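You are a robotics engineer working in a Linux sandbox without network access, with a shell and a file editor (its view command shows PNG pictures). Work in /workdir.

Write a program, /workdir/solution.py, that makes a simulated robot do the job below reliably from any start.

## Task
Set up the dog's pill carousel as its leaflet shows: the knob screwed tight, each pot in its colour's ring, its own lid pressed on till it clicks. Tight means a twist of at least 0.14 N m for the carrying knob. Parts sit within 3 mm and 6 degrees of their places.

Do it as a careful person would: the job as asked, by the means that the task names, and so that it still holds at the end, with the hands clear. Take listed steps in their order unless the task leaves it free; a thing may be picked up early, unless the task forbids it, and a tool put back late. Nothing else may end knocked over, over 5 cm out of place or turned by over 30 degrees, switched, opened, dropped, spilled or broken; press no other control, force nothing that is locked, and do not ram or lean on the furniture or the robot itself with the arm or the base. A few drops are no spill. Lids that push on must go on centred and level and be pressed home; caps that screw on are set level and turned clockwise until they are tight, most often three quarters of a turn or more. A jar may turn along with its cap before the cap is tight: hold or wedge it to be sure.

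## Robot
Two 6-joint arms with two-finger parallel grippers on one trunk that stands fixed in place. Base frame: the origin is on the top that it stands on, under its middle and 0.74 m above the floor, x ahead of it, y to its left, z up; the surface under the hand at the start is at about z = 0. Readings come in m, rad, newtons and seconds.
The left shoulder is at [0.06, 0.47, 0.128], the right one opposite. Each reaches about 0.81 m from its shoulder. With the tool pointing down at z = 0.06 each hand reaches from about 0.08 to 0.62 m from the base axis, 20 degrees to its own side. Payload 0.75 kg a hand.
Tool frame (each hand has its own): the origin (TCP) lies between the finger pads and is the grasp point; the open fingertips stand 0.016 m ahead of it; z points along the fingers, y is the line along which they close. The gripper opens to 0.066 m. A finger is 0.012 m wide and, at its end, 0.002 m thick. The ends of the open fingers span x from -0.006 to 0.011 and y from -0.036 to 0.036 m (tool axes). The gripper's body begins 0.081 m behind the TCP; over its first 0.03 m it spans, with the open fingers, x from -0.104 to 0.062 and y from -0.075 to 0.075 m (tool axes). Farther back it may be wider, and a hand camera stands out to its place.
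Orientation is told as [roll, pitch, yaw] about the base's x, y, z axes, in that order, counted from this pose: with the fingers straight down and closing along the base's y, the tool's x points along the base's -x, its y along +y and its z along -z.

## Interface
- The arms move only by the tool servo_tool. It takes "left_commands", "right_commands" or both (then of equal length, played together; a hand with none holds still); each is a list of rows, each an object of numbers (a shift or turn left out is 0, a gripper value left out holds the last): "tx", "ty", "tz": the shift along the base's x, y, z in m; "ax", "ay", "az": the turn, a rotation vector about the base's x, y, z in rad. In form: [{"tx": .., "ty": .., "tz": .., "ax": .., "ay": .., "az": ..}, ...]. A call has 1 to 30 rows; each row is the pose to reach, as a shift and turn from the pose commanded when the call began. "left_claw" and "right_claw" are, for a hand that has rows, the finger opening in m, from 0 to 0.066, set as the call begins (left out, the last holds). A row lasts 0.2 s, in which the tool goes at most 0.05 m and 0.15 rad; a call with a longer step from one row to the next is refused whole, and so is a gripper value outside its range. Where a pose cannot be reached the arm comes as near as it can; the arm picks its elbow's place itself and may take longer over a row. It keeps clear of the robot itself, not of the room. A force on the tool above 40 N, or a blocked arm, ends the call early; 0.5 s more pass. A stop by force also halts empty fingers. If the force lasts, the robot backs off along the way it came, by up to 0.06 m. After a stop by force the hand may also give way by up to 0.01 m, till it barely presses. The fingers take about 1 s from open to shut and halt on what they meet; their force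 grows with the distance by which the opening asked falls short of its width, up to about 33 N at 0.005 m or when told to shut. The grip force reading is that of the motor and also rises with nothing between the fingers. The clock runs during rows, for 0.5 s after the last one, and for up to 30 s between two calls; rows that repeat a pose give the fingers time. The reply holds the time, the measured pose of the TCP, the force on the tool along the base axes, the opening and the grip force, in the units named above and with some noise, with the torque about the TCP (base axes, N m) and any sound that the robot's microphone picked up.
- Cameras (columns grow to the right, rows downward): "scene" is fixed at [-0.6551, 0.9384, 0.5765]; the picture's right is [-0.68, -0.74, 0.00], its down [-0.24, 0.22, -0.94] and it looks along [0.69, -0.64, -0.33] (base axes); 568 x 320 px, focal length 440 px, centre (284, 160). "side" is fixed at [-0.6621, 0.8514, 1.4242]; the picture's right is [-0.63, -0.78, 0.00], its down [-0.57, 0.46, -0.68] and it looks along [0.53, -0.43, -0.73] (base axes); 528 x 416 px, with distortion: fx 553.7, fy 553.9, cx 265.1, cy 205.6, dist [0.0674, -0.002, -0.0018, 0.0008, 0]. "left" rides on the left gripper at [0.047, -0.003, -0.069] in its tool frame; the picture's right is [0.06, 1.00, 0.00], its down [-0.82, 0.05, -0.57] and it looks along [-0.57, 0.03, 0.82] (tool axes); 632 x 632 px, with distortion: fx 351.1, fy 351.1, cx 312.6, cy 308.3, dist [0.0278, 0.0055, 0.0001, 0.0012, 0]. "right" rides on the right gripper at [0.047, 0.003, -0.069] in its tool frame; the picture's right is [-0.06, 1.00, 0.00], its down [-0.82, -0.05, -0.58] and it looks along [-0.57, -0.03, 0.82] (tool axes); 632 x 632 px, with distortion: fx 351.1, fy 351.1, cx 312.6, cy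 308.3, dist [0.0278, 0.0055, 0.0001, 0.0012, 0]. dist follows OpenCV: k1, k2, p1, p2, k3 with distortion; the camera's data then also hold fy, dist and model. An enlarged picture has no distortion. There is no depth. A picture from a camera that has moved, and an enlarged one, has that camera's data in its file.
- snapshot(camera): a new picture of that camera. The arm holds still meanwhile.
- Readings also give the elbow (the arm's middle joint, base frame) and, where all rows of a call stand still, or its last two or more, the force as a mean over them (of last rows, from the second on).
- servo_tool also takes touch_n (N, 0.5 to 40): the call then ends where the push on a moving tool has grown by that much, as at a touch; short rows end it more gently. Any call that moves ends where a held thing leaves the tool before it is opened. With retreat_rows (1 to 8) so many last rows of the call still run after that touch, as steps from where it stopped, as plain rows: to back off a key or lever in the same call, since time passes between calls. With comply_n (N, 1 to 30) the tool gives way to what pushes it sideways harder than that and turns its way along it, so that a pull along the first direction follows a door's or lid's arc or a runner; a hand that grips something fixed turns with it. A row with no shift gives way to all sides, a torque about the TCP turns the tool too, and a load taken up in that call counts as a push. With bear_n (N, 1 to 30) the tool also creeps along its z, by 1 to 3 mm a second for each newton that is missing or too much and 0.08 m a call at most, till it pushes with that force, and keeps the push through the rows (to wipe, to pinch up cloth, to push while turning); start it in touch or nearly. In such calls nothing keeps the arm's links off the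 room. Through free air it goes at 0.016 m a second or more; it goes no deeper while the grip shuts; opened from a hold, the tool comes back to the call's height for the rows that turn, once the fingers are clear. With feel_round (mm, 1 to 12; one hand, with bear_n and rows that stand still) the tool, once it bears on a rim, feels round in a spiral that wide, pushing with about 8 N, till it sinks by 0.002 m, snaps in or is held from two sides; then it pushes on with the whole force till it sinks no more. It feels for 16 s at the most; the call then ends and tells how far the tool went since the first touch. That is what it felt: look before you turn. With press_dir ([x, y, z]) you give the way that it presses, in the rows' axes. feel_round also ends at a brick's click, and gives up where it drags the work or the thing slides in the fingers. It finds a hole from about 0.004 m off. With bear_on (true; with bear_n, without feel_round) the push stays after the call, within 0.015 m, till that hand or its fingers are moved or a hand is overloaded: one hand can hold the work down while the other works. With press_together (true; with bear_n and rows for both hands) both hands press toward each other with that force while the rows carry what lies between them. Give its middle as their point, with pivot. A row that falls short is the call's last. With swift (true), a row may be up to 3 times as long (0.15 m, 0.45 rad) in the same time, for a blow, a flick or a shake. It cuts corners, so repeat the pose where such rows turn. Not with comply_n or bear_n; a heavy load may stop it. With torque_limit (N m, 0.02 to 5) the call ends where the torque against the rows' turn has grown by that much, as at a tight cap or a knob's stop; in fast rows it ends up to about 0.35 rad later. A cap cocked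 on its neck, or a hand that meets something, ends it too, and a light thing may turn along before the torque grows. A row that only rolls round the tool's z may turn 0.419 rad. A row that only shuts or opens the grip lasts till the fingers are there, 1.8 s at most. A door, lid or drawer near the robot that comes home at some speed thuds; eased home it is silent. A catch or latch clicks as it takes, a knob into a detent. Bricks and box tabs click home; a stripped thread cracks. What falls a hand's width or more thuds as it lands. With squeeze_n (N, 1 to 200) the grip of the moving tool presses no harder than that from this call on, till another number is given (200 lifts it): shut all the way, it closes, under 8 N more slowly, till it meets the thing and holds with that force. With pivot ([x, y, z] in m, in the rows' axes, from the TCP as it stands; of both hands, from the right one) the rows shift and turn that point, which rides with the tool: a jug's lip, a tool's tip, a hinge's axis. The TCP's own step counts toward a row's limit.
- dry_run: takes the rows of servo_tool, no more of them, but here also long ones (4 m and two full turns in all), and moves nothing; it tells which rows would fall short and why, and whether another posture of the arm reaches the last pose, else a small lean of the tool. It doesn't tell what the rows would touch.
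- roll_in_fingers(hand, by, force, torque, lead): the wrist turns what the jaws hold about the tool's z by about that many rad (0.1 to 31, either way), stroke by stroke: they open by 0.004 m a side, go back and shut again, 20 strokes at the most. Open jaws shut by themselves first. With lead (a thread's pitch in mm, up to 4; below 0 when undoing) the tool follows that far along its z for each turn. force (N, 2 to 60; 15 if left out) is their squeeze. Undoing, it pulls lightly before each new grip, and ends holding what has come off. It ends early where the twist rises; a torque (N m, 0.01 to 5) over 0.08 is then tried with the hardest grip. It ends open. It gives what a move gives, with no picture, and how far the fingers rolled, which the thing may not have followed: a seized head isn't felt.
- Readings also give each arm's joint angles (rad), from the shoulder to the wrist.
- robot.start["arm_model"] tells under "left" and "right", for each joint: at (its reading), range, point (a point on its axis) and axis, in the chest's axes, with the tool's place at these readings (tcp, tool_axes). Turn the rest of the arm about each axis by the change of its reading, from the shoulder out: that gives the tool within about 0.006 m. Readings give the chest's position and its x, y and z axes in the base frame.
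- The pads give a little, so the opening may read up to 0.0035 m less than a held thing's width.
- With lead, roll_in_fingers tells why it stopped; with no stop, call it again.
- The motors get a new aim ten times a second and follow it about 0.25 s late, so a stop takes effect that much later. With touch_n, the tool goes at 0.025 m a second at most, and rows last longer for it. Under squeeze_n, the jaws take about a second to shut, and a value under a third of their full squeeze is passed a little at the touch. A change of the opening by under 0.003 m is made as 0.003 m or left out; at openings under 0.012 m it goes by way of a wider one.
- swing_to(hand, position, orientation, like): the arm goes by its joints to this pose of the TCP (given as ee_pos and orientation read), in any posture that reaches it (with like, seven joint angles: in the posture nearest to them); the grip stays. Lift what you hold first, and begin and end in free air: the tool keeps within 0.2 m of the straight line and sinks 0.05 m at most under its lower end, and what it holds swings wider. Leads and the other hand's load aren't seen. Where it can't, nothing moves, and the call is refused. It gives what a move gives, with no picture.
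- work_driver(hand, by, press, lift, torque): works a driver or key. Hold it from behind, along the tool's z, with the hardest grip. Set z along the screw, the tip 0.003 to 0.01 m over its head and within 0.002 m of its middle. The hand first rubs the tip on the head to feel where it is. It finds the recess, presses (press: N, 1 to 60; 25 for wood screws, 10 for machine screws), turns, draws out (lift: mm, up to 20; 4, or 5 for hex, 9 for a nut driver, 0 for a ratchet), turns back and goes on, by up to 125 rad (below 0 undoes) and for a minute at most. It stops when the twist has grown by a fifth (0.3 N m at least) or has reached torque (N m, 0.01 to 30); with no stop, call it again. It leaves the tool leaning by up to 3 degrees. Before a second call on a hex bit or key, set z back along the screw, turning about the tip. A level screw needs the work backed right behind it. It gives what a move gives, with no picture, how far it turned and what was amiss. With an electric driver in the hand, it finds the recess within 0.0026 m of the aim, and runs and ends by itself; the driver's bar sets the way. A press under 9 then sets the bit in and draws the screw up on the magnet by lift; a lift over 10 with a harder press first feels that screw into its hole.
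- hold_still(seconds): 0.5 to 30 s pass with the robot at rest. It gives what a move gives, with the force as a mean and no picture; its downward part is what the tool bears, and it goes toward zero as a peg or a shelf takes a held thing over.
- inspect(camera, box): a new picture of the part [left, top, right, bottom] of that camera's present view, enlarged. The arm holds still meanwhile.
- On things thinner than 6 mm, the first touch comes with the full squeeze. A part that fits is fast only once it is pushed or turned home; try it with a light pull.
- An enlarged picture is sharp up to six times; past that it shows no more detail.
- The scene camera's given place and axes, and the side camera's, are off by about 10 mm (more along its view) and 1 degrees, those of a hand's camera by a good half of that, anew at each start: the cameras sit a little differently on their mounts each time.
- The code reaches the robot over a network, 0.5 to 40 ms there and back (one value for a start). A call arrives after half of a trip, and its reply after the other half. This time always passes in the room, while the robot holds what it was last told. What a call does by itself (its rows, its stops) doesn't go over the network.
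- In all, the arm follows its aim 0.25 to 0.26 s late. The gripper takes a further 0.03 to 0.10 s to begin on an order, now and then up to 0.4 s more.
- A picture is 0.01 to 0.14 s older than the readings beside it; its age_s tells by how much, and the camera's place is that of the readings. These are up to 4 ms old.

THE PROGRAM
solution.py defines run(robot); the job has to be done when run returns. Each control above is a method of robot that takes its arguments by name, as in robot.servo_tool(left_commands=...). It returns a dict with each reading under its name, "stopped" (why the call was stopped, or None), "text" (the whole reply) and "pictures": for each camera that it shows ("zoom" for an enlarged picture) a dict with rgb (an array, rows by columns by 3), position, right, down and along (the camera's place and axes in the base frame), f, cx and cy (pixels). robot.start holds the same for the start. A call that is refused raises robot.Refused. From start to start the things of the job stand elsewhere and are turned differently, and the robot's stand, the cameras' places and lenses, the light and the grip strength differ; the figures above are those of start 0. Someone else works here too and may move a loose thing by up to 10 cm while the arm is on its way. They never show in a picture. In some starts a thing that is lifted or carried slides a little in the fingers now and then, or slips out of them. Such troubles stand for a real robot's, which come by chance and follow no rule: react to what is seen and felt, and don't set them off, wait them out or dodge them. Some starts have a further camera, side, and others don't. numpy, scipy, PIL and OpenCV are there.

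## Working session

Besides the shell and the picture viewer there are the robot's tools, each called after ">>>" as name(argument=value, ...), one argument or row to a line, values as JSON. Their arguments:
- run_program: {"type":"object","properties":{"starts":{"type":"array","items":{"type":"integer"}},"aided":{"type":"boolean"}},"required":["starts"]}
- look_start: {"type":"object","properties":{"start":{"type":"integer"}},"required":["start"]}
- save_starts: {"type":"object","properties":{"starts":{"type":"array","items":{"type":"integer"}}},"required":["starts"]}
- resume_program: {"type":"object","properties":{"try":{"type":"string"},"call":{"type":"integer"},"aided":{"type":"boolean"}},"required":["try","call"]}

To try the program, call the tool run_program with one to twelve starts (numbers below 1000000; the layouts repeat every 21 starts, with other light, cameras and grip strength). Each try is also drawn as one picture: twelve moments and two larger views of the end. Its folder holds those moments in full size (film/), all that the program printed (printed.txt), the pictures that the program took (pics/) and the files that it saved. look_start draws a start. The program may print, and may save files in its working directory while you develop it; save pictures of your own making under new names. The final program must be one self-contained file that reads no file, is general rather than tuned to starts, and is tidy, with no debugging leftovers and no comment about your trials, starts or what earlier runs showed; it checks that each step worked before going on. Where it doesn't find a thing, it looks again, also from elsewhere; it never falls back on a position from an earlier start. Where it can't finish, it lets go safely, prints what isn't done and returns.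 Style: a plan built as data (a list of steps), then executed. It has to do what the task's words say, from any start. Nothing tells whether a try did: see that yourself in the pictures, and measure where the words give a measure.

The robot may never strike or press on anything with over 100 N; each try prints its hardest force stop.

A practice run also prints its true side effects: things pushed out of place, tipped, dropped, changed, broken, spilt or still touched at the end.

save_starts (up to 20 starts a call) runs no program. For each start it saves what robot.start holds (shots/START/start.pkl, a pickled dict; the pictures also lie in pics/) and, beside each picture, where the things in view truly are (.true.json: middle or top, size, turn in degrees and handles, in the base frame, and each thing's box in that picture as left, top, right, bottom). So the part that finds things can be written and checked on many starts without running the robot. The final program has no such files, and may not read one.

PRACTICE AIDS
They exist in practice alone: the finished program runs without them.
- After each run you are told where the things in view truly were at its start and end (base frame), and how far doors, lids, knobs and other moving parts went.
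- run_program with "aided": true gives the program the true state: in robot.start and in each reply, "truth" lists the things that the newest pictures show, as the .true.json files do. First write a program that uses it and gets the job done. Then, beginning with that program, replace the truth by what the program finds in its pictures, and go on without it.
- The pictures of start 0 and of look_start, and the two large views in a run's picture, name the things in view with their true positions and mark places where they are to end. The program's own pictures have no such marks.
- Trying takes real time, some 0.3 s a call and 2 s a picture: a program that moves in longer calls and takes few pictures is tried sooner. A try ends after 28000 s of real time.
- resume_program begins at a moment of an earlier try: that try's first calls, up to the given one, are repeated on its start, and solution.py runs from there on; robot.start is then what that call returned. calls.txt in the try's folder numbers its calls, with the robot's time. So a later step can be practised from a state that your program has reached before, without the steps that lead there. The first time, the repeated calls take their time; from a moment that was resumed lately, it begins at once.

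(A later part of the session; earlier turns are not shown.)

```bash
cd /workdir; ls -R runs | head -60; cut -c1-900 runs/003_start0/printed.txt | grep -v '^left_\|^right_\|^chest'; cat runs/003_start0/calls.txt | cut -c1-300
```

```text
runs:
003_start0

runs/003_start0:
calls.txt
film
film.png
pics
printed.txt
solution.py

runs/003_start0/film:
00_0s.png
01_0s.png
02_0s.png
03_0s.png
04_0s.png
05_0s.png
06_3s.png
07_3s.png
08_3s.png
09_3s.png
10_3s.png
11_3s.png

runs/003_start0/pics:
000_left.json
000_left.png
000_right.json
000_right.png
000_scene.json
000_scene.png
000_side.json
000_side.png
001_zoom.json
001_zoom.png
002_zoom.json
002_zoom.png
004_right.json
004_right.png
['Refused', '_answer', '_n', 'start']
dict_keys(['stopped', 'text', 'clock', 'left_ee_pos', 'left_orientation', 'left_contact_force', 'left_moment', 'left_grip_width', 'left_gripper_force', 'left_joint angles', 'left_elbow', 'right_ee_pos', 'right_orientation', 'right_contact_force', 'right_moment', 'right_grip_width', 'right_gripper_force', 'right_joint angles', 'right_elbow', 'chest position', 'chest axes', 'truth', 'pictures', 'arm_model'])
[{'name': 'pill carousel base', 'centre': [0.252, -0.151, 0.016], 'size': [0.212, 0.212, 0.032], 'yaw': -93.0, 'tilt': 0, 'foot_top_z': [0.0, 0.032]}, {'name': 'day pot', 'centre': [0.236, 0.285, 0.017], 'size': [0.036, 0.036, 0.034], 'yaw': 14.0, 'tilt': 0, 'foot_top_z': [0.0, 0.034]}, {'name': 'day pot', 'centre': [0.263, 0.2, 0.017], 'size': [0.036, 0.036, 0.034], 'yaw': -167.0, 'tilt': 0, 'foot_top_z': [0.0, 0.034]}, {'name': 'day pot', 'centre': [0.032, 0.223, 0.017], 'size': [0.036, 0.036, 0.034], 'yaw': 60.0, 'tilt': 0, 'foot_top_z': [0.0, 0.034]}, {'name': 'day pot', 'centre': [0.407, -0.103, 0.017], 'size': [0.036, 0.036, 0.034], 'yaw': -164.0, 'tilt':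 0, 'foot_top_z': [0.0, 0.034]}, {'name': 'day pot', 'centre': [0.259, 0.044, 0.017], 'size': [0.036, 0.036, 0.034], 'yaw': 150.0, 'tilt': 0, 'foot_top_z': [0.0, 0.034]}, {'name': 'day pot', 'centre': [0.438, -0.019, 0.017], 'size'
0.4254605770111084 3.24 times; it has an f, cx and cy of its own dict_keys(['stopped', 'text', '3.24 times; it has an f, cx and cy of its own', 'truth', 'pictures']) {'position': array([-0.6621,  0.8514,  1.4242]), 'right': array([-0.6257, -0.78  ,  0.    ]), 'down': array([-0.5715,  0.4585, -0.6806]), 'along': array([ 0.5309, -0.4259, -0.7327]), 'f': 1794.5, 'cx': 328.9, 'cy': 468.8, 'age_s': 0.045} (419, 528, 3)
0.799537181854248 (632, 632, 3)
1.5138790607452393 clock: 1.8
right joints allow a turn about the tool's z of: [2.793, -3.142]
0.5866632461547852 taken dict_keys(['stopped', 'text', 'taken', 'truth', 'pictures']) ['right']
1.298699140548706 clock: 2.7
right joints allow a turn about the tool's z of: [2.793, -3.142]
{'stopped': None, 'text': 'right hand would fall short: row 1 (row 1: the arm is stretched; short by 0.093 m and 0.0 rad; no clear posture reaches the last pose from here)', 'right hand would fall short': 'row 1 (row 1: the arm is stretched; short by 0.093 m and 0.0 rad; no clear posture reaches the last pose from here)', 'truth': [{'name': 'pill carousel base', 'centre': [0.252, -0.151, 0.016], 'size': [0.212, 0.212, 0.032], 'yaw': -93.0, 'tilt': 0, 'foot_top_z': [0.0, 0.032]}, {'name': 'day pot', 'centre': [0.236, 0.285, 0.017], 'size': [0.036, 0.036, 0.034], 'yaw': 14.0, 'tilt': 0, 'foot_top_z': [0.0, 0.034]}, {'name': 'day pot', 'centre': [0.263, 0.2, 0.017], 'size': [0.036, 0.036, 0.034], 'yaw': -167.0, 'tilt': 0, 'foot_top_z': [0.0, 0.034]}, {'name': 'day pot', 'centre': [0.032, 0.223, 0.017], 'size': [0.036, 0.036,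 0.034], 'yaw': 60.0, 'tilt': 0, 'foot_top_z': [0.0, 0.034]}, {'nam
1 0.1 s inspect
2 0.1 s inspect
3 1.8 s servo_tool
4 1.8 s snapshot
5 2.7 s servo_tool
6 2.7 s dry_run
```

```bash
cd /workdir; sed -n '7,32p' runs/003_start0/printed.txt | cut -c1-700; python3 -c "
import cv2,numpy as np
a=cv2.imread('runs/003_start0/pics/001_zoom.png');b=cv2.imread('runs/003_start0/pics/002_zoom.png');c=cv2.imread('runs/003_start0/pics/004_right.png')
a=cv2.copyMakeBorder(a,0,632-a.shape[0],0,0,0)
cv2.imwrite('dev/t.png',np.hstack([a,b,c]))"; cat runs/003_start0/pics/002_zoom.json
```

```text
1.5138790607452393 clock: 1.8
left_ee_pos: [0.396, 0.4686, 0.2723]
left_orientation: [-0.002, 0.019, 0.002]
left_contact_force: [0.0, -0.4, 0.6]
left_moment: [0.01, -0.05, 0.05]
left_grip_width: 0.066
left_gripper_force: 0.0
left_joint angles: [0.003, -0.056, 0.0, 1.489, 0.002, 1.73, 0.005]
left_elbow: [0.103, 0.4701, 0.431]
right_ee_pos: [0.4186, -0.41, 0.1325]
right_orientation: [0.0, 0.014, -0.001]
right_contact_force: [0.1, 0.4, 0.9]
right_moment: [0.04, 0.04, -0.07]
right_grip_width: 0.066
right_gripper_force: 0.0
right_joint angles: [0.164, 0.07, 0.0, 1.808, 0.003, 1.279, 0.164]
right_elbow: [0.139, -0.4571, 0.4229]
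right joints allow a turn about the tool's z of: [2.793, -3.142]
chest position: [-0.0, -0.0, 0.128]
chest axes: [[1.0, 0.0, 0.0], [0.0, 1.0, 0.0], [0.0, 0.0, 1.0]] dict_keys(['stopped', 'text', 'clock', 'left_ee_pos', 'left_orientation', 'left_contact_force', 'left_moment', 'left_grip_width', 'left_gripper_force', 'left_joint angles', 'left_elbow', 'right_ee_pos', 'right_orientation', 'right_contact_force', 'right_moment', 'right_grip_width', 'right_gripper_force', 'right_joint angles', 'right_elbow', "right joints allow a turn about the tool's z of", 'chest position', 'chest axes', 'truth', 'pictures']) []
0.5866632461547852 taken dict_keys(['stopped', 'text', 'taken', 'truth', 'pictures']) ['right']
1.298699140548706 clock: 2.7
left_ee_pos: [0.396, 0.4686, 0.2723]
left_orientation: [-0.002, 0.019, 0.002]
left_contact_force: [0.5, -0.9, -0.1]
left_mean force: [0.41, -0.4, 0.12]
{"position": [0.2531, -0.2877, 0.3491], "right": [0.0548, 0.9984, -0.0124], "down": [0.8264, -0.0384, 0.5619], "along": [0.5605, -0.041, -0.8271], "f": 2224.5, "cx": 775.2, "cy": -42.6, "age_s": 0.02}
```

View /workdir/dev/t.png

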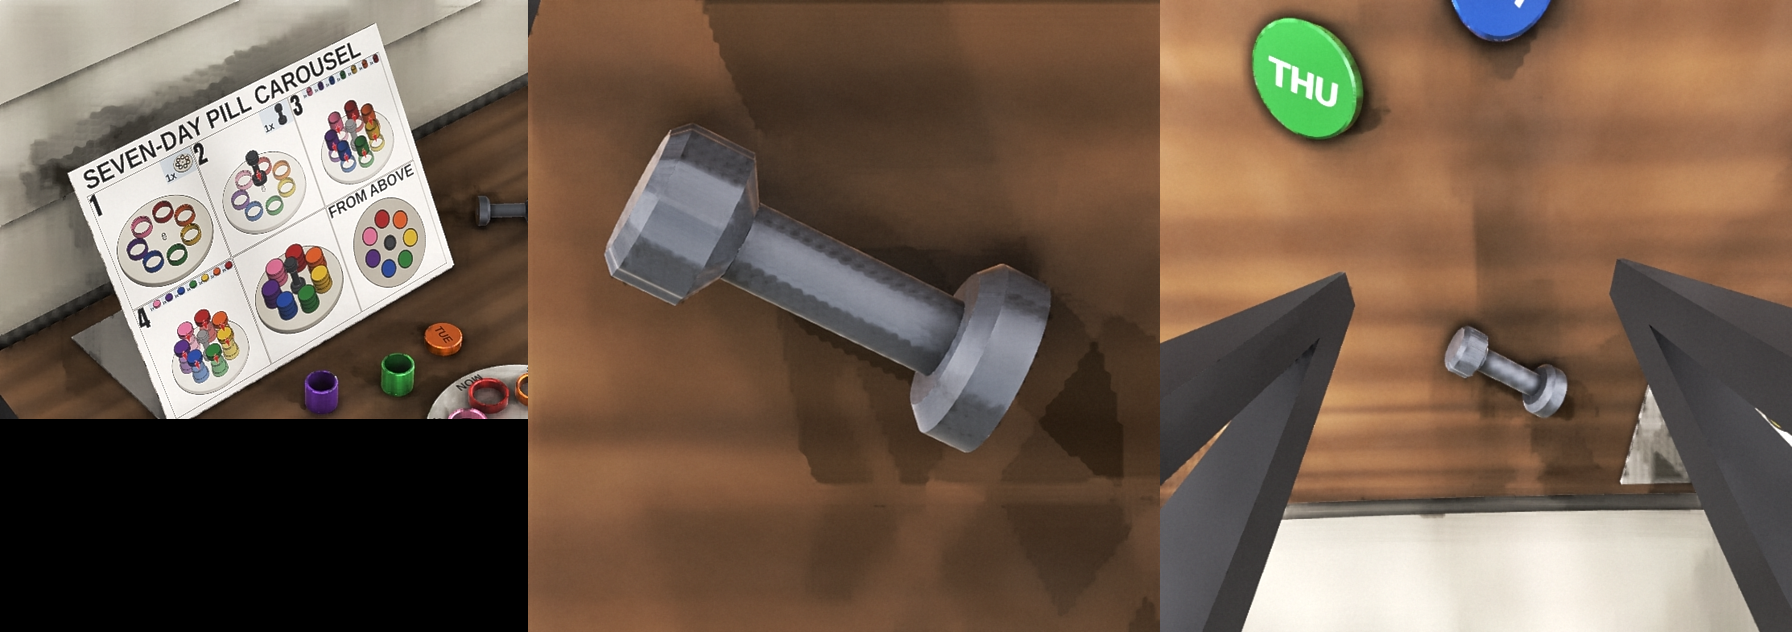

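```bash
cd /workdir; cat > dev/lib0.py <<'E'
import numpy as np, pickle, cv2
from scipy.spatial.transform import Rotation as Rot
R0=np.diag([-1.,1,-1])
def rv(v): return Rot.from_rotvec(v).as_matrix()
def lg(R): return Rot.from_matrix(R).as_rotvec()
def ori(yaw=0,pitch=0,roll=0): return Rot.from_euler('xyz',[roll,pitch,yaw]).as_matrix()@R0
class Arm:
    def __init__(s,robot,side,log):
        s.r=robot;s.side=side;s.last=robot.start;s.log=log
    @property
    def p(s): return np.array(s.last[s.side+'_ee_pos'])
    @property
    def R(s): return Rot.from_euler('xyz',s.last[s.side+'_orientation']).as_matrix()@R0
    @property
    def q(s): return np.array(s.last[s.side+'_joint angles'])
    def rel(s,dp,w=np.zeros(3),step=.04,astep=.13,hold=1,claw=None,**kw):
        dp=np.array(dp,float);w=np.array(w,float)
        n=max(1,int(np.ceil(max(np.linalg.norm(dp)/step,np.linalg.norm(w)/astep))))
        if n+hold>30:
            s.rel(dp/2,w/2,step,astep,0,claw,**kw); return s.rel(dp/2,w/2,step,astep,hold,claw,**kw)
        rows=[dict(zip(('tx','ty','tz','ax','ay','az'),map(float,np.r_[dp,w]*min(1,k/n)))) for k in range(1,n+1+hold)]
        a={s.side+'_commands':rows}
        if claw is not None: a[s.side+'_claw']=claw
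        s.last=s.r.servo_tool(**a,**kw)
        if s.last['stopped']: print('stopped',s.last['stopped'])
        return s.last
    def go(s,p,R,**kw): return s.rel(np.array(p)-s.p,lg(R@s.R.T),**kw)
    def snap(s,tag='',cam=None,box=None):
        cam=cam or s.side
        r=s.r.inspect(camera=cam,box=[int(b) for b in box]) if box is not None else s.r.snapshot(camera=cam)
        p=r['pictures']['zoom' if box is not None else cam]
        s.log.append(dict(tag=tag,side=s.side,cam=cam,pic=p,read={k:v for k,v in s.last.items() if k not in('pictures','text','arm_model')},truth=r.get('truth')))
        return p
def project(pic,X):
    X=np.atleast_2d(X)-pic['position']; z=X@pic['along']; x=X@pic['right']/z; y=X@pic['down']/z
    if 'dist' in pic:
        k1,k2,p1,p2,k3=pic['dist']; r2=x*x+y*y; g=1+k1*r2+k2*r2*r2+k3*r2**3
        x,y=x*g+2*p1*x*y+p2*(r2+2*x*x),y*g+p1*(r2+2*y*y)+2*p2*x*y
    return np.c_[pic['f']*x+pic['cx'],pic.get('fy',pic['f'])*y+pic['cy']]
def boxat(pic,X,r):
    u=project(pic,X)[0]; d=pic['f']*r/np.linalg.norm(np.array(X)-pic['position']); h,w=pic['rgb'].shape[:2]
    u=np.clip(u,[d,d],[w-d,h-d])
    return [u[0]-d,u[1]-d,u[0]+d,u[1]+d]
def aimpose(target,dist,yaw,pitch):
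    R=ori(yaw,pitch); al=R@np.array([-.57,0,.82]); cam=np.array(target)-al*dist
    return cam-R@np.array([.047,0,-.069]),R
E
cat > solution.py <<'E'
import sys; sys.path.insert(0,'/workdir/dev')
from lib0 import *
def run(robot):
    log=[]; A=Arm(robot,'right',log); L=Arm(robot,'left',log)
    T=robot.start['truth']; b=np.array(T[0]['centre']); b[2]=.01
    # views of the base
    for d,yaw,pitch in [(.25,.8,.6),(.22,.8,.3),(.2,.8,0),(.2,.2,0),(.2,1.6,0),(.2,2.4,.2),(.2,-.6,.2),(.25,1,-.3),(.2,1,-.6),(.3,1,0),(.33,1,.4),(.18,1,0),(.18,1,.6)]:
        p,R=aimpose(b,d,yaw,pitch); A.go(p,R); A.go(p,R); pic=A.snap('base')
        if (d,pitch) in((.18,0),(.18,.6),(.2,-.6)):
            A.snap('stud',box=boxat(pic,b,.035))
            A.snap('ring',box=boxat(pic,b+[-.035,-.05,0],.04))
    # knob
    k=np.array(T[-1]['centre']); ky=np.radians(T[-1]['yaw'])
    A.go([.3,-.35,.2],ori())
    for d,yaw,pitch in [(.2,np.radians(56),0),(.2,np.radians(56),-.4),(.2,np.radians(-34),0),(.2,np.radians(-34),.3)]:
        p,R=aimpose(k,d,yaw,pitch); A.go(p,R); A.go(p,R); pic=A.snap('knob'); A.snap('knobz',box=boxat(pic,k,.06))
    A.go([.3,-.35,.2],ori())
    l=np.array([0.34, -0.397, 0.006])
    for d,yaw,pitch in [(.15,0,0),(.17,0,-.5)]:
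        p,R=aimpose(l,d,yaw,pitch); A.go(p,R); A.go(p,R); pic=A.snap('lid'); A.snap('lidz',box=boxat(pic,l,.04))
    l=np.array([0.263, 0.2, 0.017])
    for d,yaw,pitch in [(.15,-1,0),(.15,-1,.6),(.17,-1,-.5)]:
        p,R=aimpose(l,d,yaw,pitch); L.go(p,R); L.go(p,R); pic=L.snap('pot'); L.snap('potz',box=boxat(pic,l,.04))
    # fingers seen from the side
    sc=robot.start['pictures']['scene']
    L.go([.3,.35,.2],ori(np.radians(-35))); L.snap('fing',cam='scene',box=boxat(sc,L.p+[0,0,.06],.11))
    L.go([.3,.35,.2],ori(np.radians(55)),claw=.04); L.snap('fing',cam='scene',box=boxat(sc,L.p+[0,0,.06],.11))
    pickle.dump((robot.start,log),open('log.pkl','wb'))
E
```

```text
(no output)
```

>>> run_program(
  starts=[0],
  aided=true,
)

```text
start 0: the program ran to its end; ended at 77 s after 87 calls; force stops 0; side effects: none; picture: runs/004_start0/film.png
truly, at the start (base frame, m): pill carousel base middle [0.252, -0.151, 0.016], turned -93.0 degrees; day pot middle [0.236, 0.285, 0.017], turned 14.0 degrees; day pot middle [0.263, 0.2, 0.017], turned -167.0 degrees; day pot middle [0.032, 0.223, 0.017], turned 60.0 degrees; day pot middle [0.407, -0.103, 0.017], turned -164.0 degrees; day pot middle [0.259, 0.044, 0.017], turned 150.0 degrees; day pot middle [0.438, -0.019, 0.017], turned -23.0 degrees; day pot middle [0.164, 0.183, 0.017], turned 11.0 degrees; day lid middle [0.181, -0.355, 0.006], turned 73.0 degrees; day lid middle [0.427, -0.189, 0.006], turned 170.0 degrees; day lid middle [0.06, -0.212, 0.006], turned -166.0 degrees; day lid middle [0.373, -0.481, 0.006], turned 68.0 degrees; day lid middle [0.34, -0.397, 0.006], turned 53.0 degrees; day lid middle [0.204, -0.512, 0.006], turned -53.0 degrees; day lid middle [0.251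, -0.378, 0.006], turned -178.0 degrees; carrying knob middle [0.54, -0.395, 0.017], turned -124.0 degrees
truly, at the end (base frame, m): pill carousel base middle [0.252, -0.151, 0.016], turned -93.0 degrees; day pot middle [0.236, 0.285, 0.017], turned 14.0 degrees; day pot middle [0.263, 0.2, 0.017], turned -167.0 degrees; day pot middle [0.032, 0.223, 0.017], turned 60.0 degrees; day pot middle [0.407, -0.103, 0.017], turned -164.0 degrees; day pot middle [0.259, 0.044, 0.017], turned 150.0 degrees; day pot middle [0.438, -0.019, 0.017], turned -23.0 degrees; day pot middle [0.164, 0.183, 0.017], turned 11.0 degrees; day lid middle [0.181, -0.355, 0.006], turned 73.0 degrees; day lid middle [0.427, -0.189, 0.006], turned 170.0 degrees; day lid middle [0.06, -0.212, 0.006], turned -166.0 degrees; day lid middle [0.373, -0.481, 0.006], turned 68.0 degrees; day lid middle [0.34, -0.397, 0.006], turned 53.0 degrees; day lid middle [0.204, -0.512, 0.006], turned -53.0 degrees; day lid middle [0.251, -0.378, 0.006], turned -178.0 degrees; carrying knob middle [0.54, -0.395, 0.017], turned -124.0 degrees
```

```bash
cd /workdir; cat > dev/show.py <<'E'
import numpy as np,cv2,pickle,sys
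def sheet(ims,out='/workdir/dev/t.png',cols=4,size=480,labels=None):
    t=[]
    for i,im in enumerate(ims):
        k=size/max(im.shape[:2]); im=cv2.resize(np.ascontiguousarray(im),None,fx=k,fy=k,interpolation=cv2.INTER_AREA)
        if im.ndim==2: im=np.dstack([im]*3)
        im=cv2.copyMakeBorder(im[:,:,::-1],0,size-im.shape[0],0,size-im.shape[1],0)
        cv2.putText(im,str(labels[i] if labels else i),(4,16),0,.5,(255,255,0),1,cv2.LINE_AA); t.append(im)
    cols=min(cols,len(t))
    while len(t)%cols: t.append(t[0]*0)
    cv2.imwrite(out,np.vstack([np.hstack(t[i:i+cols]) for i in range(0,len(t),cols)]))
E
cat runs/004_start0/printed.txt; cd dev; python3 -c "
from show import *
s,log=pickle.load(open('../runs/004_start0/log.pkl','rb'))
print([(i,l['tag']) for i,l in enumerate(log)])
ii=[i for i,l in enumerate(log) if l['tag'] in('stud','ring','knobz','lidz','potz','fing')]
ii=[2,16]+[i for i in ii if i not in(15,)][:14]+[]
ii=[2,16,9,10,14,17,18,20,22,24,28,30,32,34,37,38]
sheet([log[i]['pic']['rgb'] for i in ii],labels=ii,size=420)
"
```

```text
[(0, 'base'), (1, 'base'), (2, 'base'), (3, 'base'), (4, 'base'), (5, 'base'), (6, 'base'), (7, 'base'), (8, 'base'), (9, 'stud'), (10, 'ring'), (11, 'base'), (12, 'base'), (13, 'base'), (14, 'stud'), (15, 'ring'), (16, 'base'), (17, 'stud'), (18, 'ring'), (19, 'knob'), (20, 'knobz'), (21, 'knob'), (22, 'knobz'), (23, 'knob'), (24, 'knobz'), (25, 'knob'), (26, 'knobz'), (27, 'lid'), (28, 'lidz'), (29, 'lid'), (30, 'lidz'), (31, 'pot'), (32, 'potz'), (33, 'pot'), (34, 'potz'), (35, 'pot'), (36, 'potz'), (37, 'fing'), (38, 'fing')]
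```

View /workdir/dev/t.png

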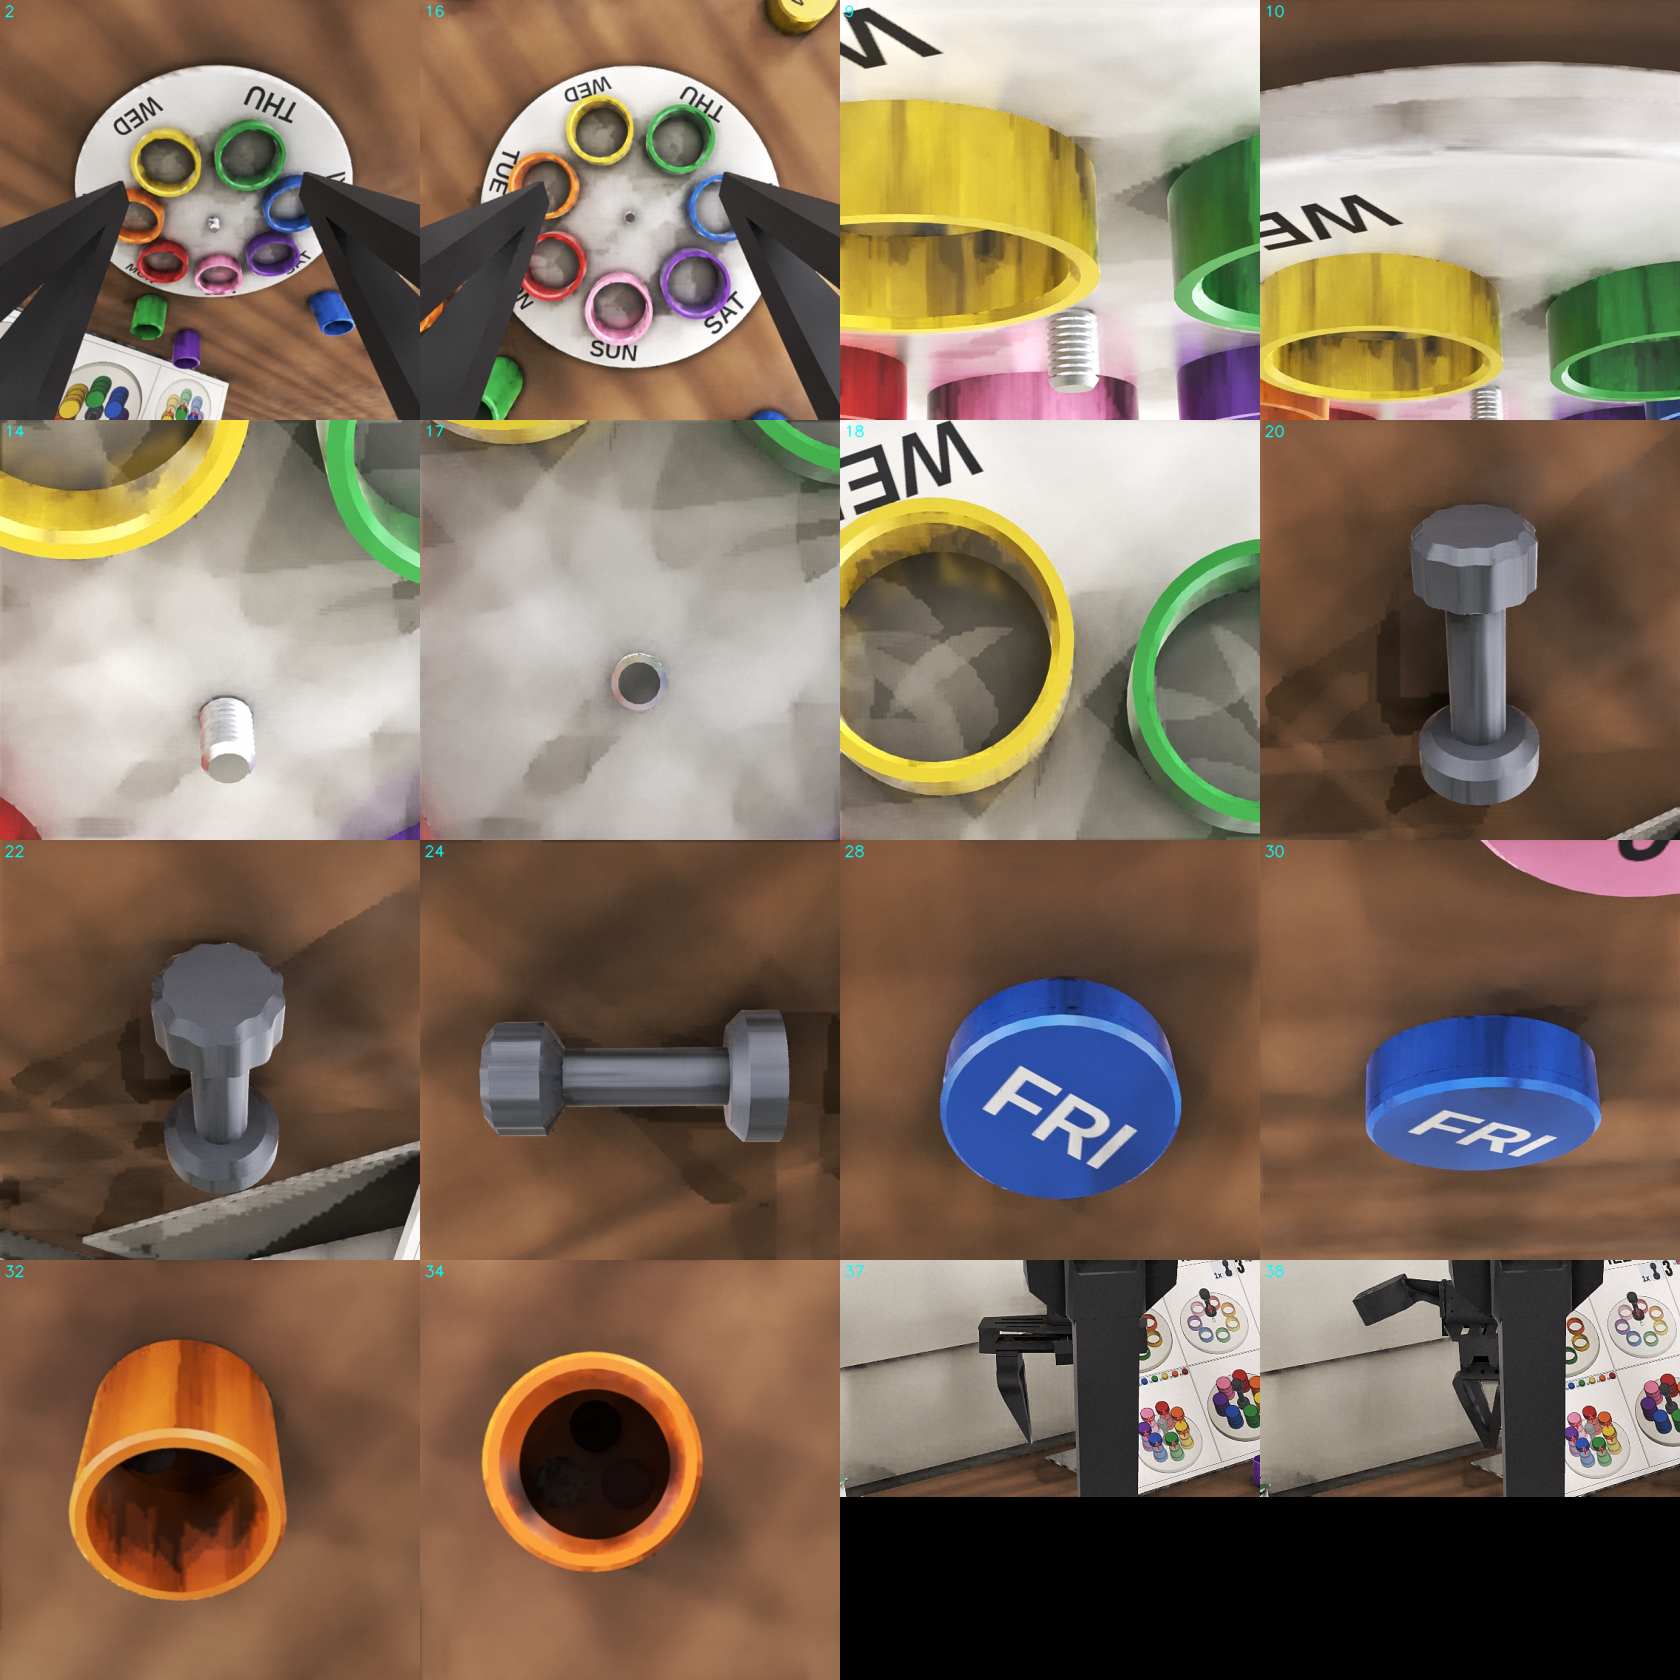

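```bash
cd /workdir/dev; cat > colstat.py <<'E'
import json,pickle,numpy as np,cv2
names='red orange yellow green blue purple pink'.split()
W=900;H=500
im=np.full((H*2,W*2,3),255,np.uint8)
cols=[(0,0,255),(0,128,255),(0,200,220),(0,160,0),(255,80,0),(160,0,120),(200,130,255),(60,60,60),(128,128,0)]
from collections import defaultdict
st=defaultdict(list)
for s in range(40):
    d=pickle.load(open(f'../shots/{s}/start.pkl','rb'))
    allt=None
    for c in('side','scene'):
        t=json.load(open(f'../shots/{s}/pics/000_{c}.true.json'))['things']
        if len(t)==16: allt=t
    if allt is None: continue
    for c in('left','right'):
        rgb=d['pictures'][c]['rgb']; hsv=cv2.cvtColor(cv2.GaussianBlur(rgb,(0,0),.8).astype(np.float32)/255,cv2.COLOR_RGB2HSV)
        for t in json.load(open(f'../shots/{s}/pics/000_{c}.true.json'))['things']:
            k=[i for i,a in enumerate(allt) if a['centre']==t['centre']][0]
            if not 1<=k<=14: continue
            l,tp,r,b=t['box']
            if l<=0 or tp<=0 or r>=631 or b>=260: continue
            yy,xx=np.mgrid[:632,:632]; rr=np.hypot((xx-(l+r)/2)/((r-l)/2),(yy-(tp+b)/2)/((b-tp)/2))
            for m,kk in((rr<.7,(k-1)%7),((rr>1.15)&(rr<1.8),7)):
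                px=hsv[m]; px=px[np.random.choice(len(px),60)]
                st[(kk,'pot' if k<8 else 'lid')].append(px)
                for h,sat,v in px:
                    h=(h+60)%360
                    cv2.circle(im,(int(h*5),int(H-sat*H)),0,cols[kk],-1)
                    if h<130: cv2.circle(im,(int(h*6.9),int(2*H-v*H)),0,cols[kk],-1)
                    if kk in(1,7) and 70<h<100: cv2.circle(im,(int(W+sat*W*.98),int(2*H-v*H)),0,cols[kk],-1)
cv2.imwrite('t.png',im)
for k in sorted(st):
    px=np.vstack(st[k]); px[:,0]=(px[:,0]+60)%360-60
    print(k,len(st[k]),'H',np.percentile(px[:,0],[10,50,90]).round(),'S',np.percentile(px[:,1],[10,50,90]).round(2),'V',np.percentile(px[:,2],[10,50,90]).round(2))
E
python3 colstat.py
```

```text
Traceback (most recent call last):
  File "/workdir/dev/colstat.py", line 20, in <module>
    l,tp,r,b=t['box']
             ~^^^^^^^
KeyError: 'box'
```

View /workdir/dev/t.png

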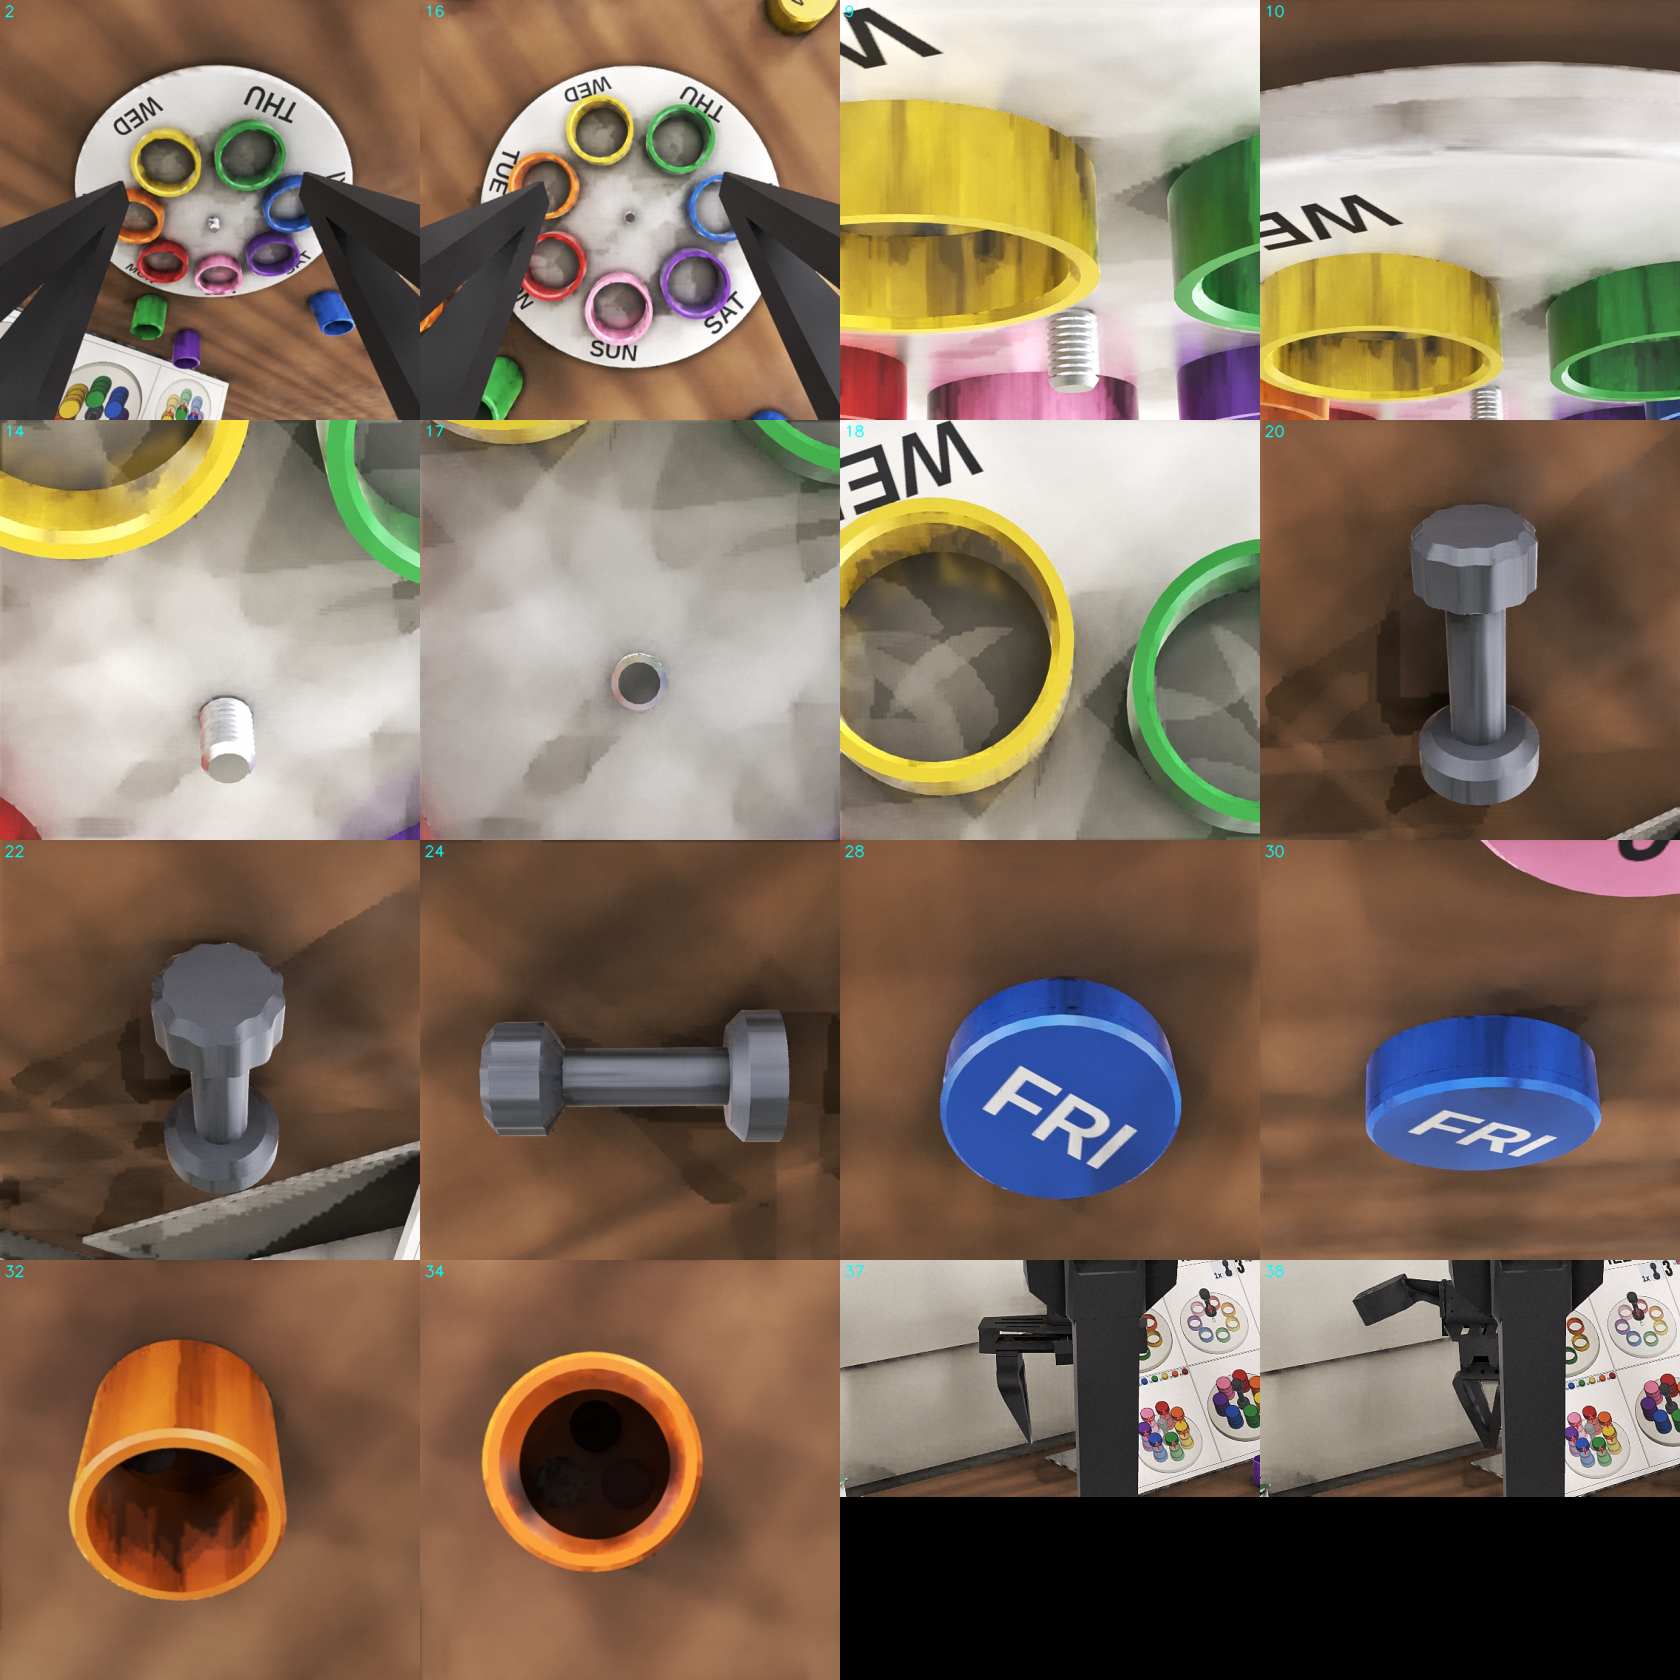

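```bash
cd /workdir/dev; sed -i "s/if not 1<=k<=14: continue/if not 1<=k<=14 or 'box' not in t: continue/" colstat.py; python3 colstat.py && python3 -c "
import cv2; im=cv2.imread('t.png'); cv2.imwrite('t.png',cv2.resize(im,None,fx=.7,fy=.7,interpolation=cv2.INTER_AREA))"
```

```text
(0, 'lid') 21 H [0. 1. 4.] S [0.18 0.73 0.78] V [0.57 0.69 0.88]
(0, 'pot') 6 H [-2.  0.  5.] S [0.54 0.78 0.9 ] V [0.07 0.13 0.66]
(1, 'lid') 14 H [20. 23. 26.] S [0.74 0.81 0.83] V [0.55 0.82 0.92]
(1, 'pot') 4 H [11. 19. 24.] S [0.62 0.85 0.94] V [0.07 0.23 0.8 ]
(2, 'lid') 8 H [48. 51. 55.] S [0.65 0.76 0.79] V [0.54 0.83 1.  ]
(2, 'pot') 5 H [33. 42. 53.] S [0.56 0.77 0.91] V [0.06 0.18 0.84]
(3, 'lid') 13 H [115. 125. 129.] S [0.15 0.58 0.64] V [0.52 0.65 0.86]
(3, 'pot') 7 H [ 50. 114. 122.] S [0.43 0.61 0.79] V [0.04 0.11 0.55]
(4, 'lid') 16 H [220. 223. 227.] S [0.13 0.63 0.76] V [0.58 0.7  0.9 ]
(4, 'pot') 12 H [215. 223. 235.] S [0.36 0.71 0.84] V [0.04 0.15 0.78]
(5, 'lid') 14 H [259. 267. 278.] S [0.14 0.58 0.65] V [0.49 0.62 0.83]
(5, 'pot') 9 H [-26. 267. 281.] S [0.28 0.58 0.76] V [0.03 0.14 0.62]
(6, 'lid') 14 H [-39. -28. -16.] S [0.28 0.37 0.45] V [0.54 0.82 0.94]
(6, 'pot') 8 H [-34. -21. -11.] S [0.28 0.45 0.61] V [0.1  0.32 0.91]
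(7, 'lid') 100 H [23. 26. 29.] S [0.42 0.48 0.54] V [0.26 0.39 0.53]
(7, 'pot') 51 H [22. 25. 29.] S [0.41 0.47 0.53] V [0.26 0.37 0.51]
```

```bash
cd /workdir/dev; cat > vis0.py <<'E'
import numpy as np, cv2
from scipy.spatial.transform import Rotation as Rot
from scipy.optimize import least_squares
def rv(v): return Rot.from_rotvec(v).as_matrix()
def lg(R): return Rot.from_matrix(R).as_rotvec()
HUES=[(-12,10,.55),(10,35,.68),(37,70,.5),(80,170,.35),(200,243,.42),(248,300,.35),(305,348,.25)]
class View:
    def __init__(s,pic):
        s.rgb=pic['rgb']; s.f=np.array([pic['f'],pic.get('fy',pic['f'])]); s.c=np.array([pic['cx'],pic['cy']]); s.dist=np.array(pic.get('dist',np.zeros(5)),float)
        s.T=np.eye(4); U,_,V=np.linalg.svd(np.c_[pic['right'],pic['down'],pic['along']]); s.T[:3,:3]=U@V; s.T[:3,3]=pic['position']
        s.im=cv2.GaussianBlur(s.rgb.astype(np.float32)/255,(0,0),.7)
        h,sat,v=cv2.split(cv2.cvtColor(s.im,cv2.COLOR_RGB2HSV))
        s.m=[(((h-a)%360<b-a)&(sat>t)&(v>.1)).astype(np.float32) for a,b,t in HUES]
        s.m.append(((sat<.25)&(v>.3)).astype(np.float32)); s.m.append(((sat<.3)&(v>.08)).astype(np.float32))
        s.table=((h>12)&(h<38)&(sat>.3)&(sat<.7)).astype(np.float32)
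        s.dark=((sat<.3)&(v<.3)).astype(np.float32)
    def px(s,X):
        x=X[:,0]/X[:,2]; y=X[:,1]/X[:,2]; k1,k2,p1,p2,k3=s.dist; r2=x*x+y*y; g=1+r2*(k1+r2*(k2+r2*k3))
        return np.c_[x*g+2*p1*x*y+p2*(r2+2*x*x),y*g+p1*(r2+2*y*y)+2*p2*x*y]*s.f+s.c
    def edges(s,u,n,mask,reach,outside=None):
        t=np.arange(-reach-4,reach+4.01,.5); P=(u[:,None]+n[:,None]*t[None,:,None]).astype(np.float32)
        g=lambda im,b=np.nan: cv2.remap(im,P[...,0],P[...,1],cv2.INTER_LINEAR,borderMode=cv2.BORDER_CONSTANT,borderValue=(b,b,b))
        c=g(s.im); m=g(mask,0); o=1-m if outside is None else g(outside,0)
        d=np.nan_to_num(np.linalg.norm(c[:,2:]-c[:,:-2],axis=2)); d=np.pad(d,((0,0),(1,1)))
        i=np.arange(8,len(t)-8)
        ok=(d[:,i]>=d[:,i-1])&(d[:,i]>d[:,i+1])&(d[:,i]>.025)&((m[:,i-3]+m[:,i-5])>1.2)&((o[:,i+4]+o[:,i+6])>1.5)&np.isfinite(c[:,i+7,0])&(d[:,i]>=np.maximum.reduce([d[:,i+k] for k in range(-4,5)]))
        cost=np.where(ok,np.abs(t[i]),1e9); j=cost.argmin(1); r=np.arange(len(u)); good=cost[r,j]<1e8; j=i[j]
        a,b,cc=d[r,j-1],d[r,j],d[r,j+1]; off=t[j]+.25*(a-cc)/np.minimum(a-2*b+cc,-1e-9)
        return u+n*np.where(good,off,0)[:,None],good
A=np.linspace(0,2*np.pi,96,endpoint=False); C=np.c_[np.cos(A),np.sin(A)]
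def outline(view,T,prof,step=4):
    """T: part in camera frame; returns (circle idx a, b, weight) samples + normals"""
    X=np.vstack([np.c_[C*r,np.full(len(C),z)] for z,r in prof]); Y=X@T[:3,:3].T+T[:3,3]
    if Y[:,2].min()<.01: return None
    xy=Y[:,:2]/Y[:,2:]*view.f; h=cv2.convexHull(xy.astype(np.float32),returnPoints=False,clockwise=False)[:,0]; h=np.r_[h,h[0]]
    L=np.r_[0,np.cumsum(np.linalg.norm(np.diff(xy[h],axis=0),axis=1))]; n=int(np.clip(L[-1]/step,16,400)); t=(np.arange(n)+.5)*L[-1]/n
    k=np.searchsorted(L,t)-1; w=((t-L[k])/(L[k+1]-L[k]))[:,None]; a,b=h[k],h[k+1]
    pa,pb=view.px(Y[a]),view.px(Y[b]); d=pb-pa; nrm=np.c_[d[:,1],-d[:,0]]/np.linalg.norm(d,axis=1)[:,None]
    def pts(prof):
        X=np.vstack([np.c_[C*r*1.00036,np.full(len(C),z)] for z,r in prof]); return X[a]*(1-w)+X[b]*w
    return pts,nrm
def mk(p=(0,0,0),R=np.eye(3)):
    T=np.eye(4);T[:3,:3]=R;T[:3,3]=p;return T
def ap(T,X): return X@T[:3,:3].T+T[:3,3]
def dT(x): return mk(x[:3],rv(x[3:6]))
inv=np.linalg.inv
E
cat > fitbase0.py <<'E'
from vis0 import *
from show import *
st,log=pickle.load(open('../runs/004_start0/log.pkl','rb'))
W=mk([.252,-.151,0],rv([0,0,np.radians(-93)]))
ims=[]
g=np.array([.064,.0215,.016,.032,np.pi/2,.0185])
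def ringT(k,g): a=g[4]-k*2*np.pi/7; return mk([g[0]*np.cos(a),g[0]*np.sin(a),0])
for i in (2,16,12,0):
    v=View(log[i]['pic']); T=inv(v.T)@W; im=v.rgb.copy()
    for TT,prof in [(T,[(0,.106),(.016,.106)])]+[(T@ringT(k,g),[(g[2],g[1]),(g[3],g[1])]) for k in range(1)]:
        f,n=outline(v,TT,prof); u=v.px(ap(TT,f(prof)))
        for p,q in zip(u,n): cv2.line(im,tuple(p.astype(int)),tuple((p+3*q).astype(int)),(0,255,255))
    ims.append(im)
sheet(ims,size=400)
E
python3 fitbase0.py
```

```text
(no output)
```

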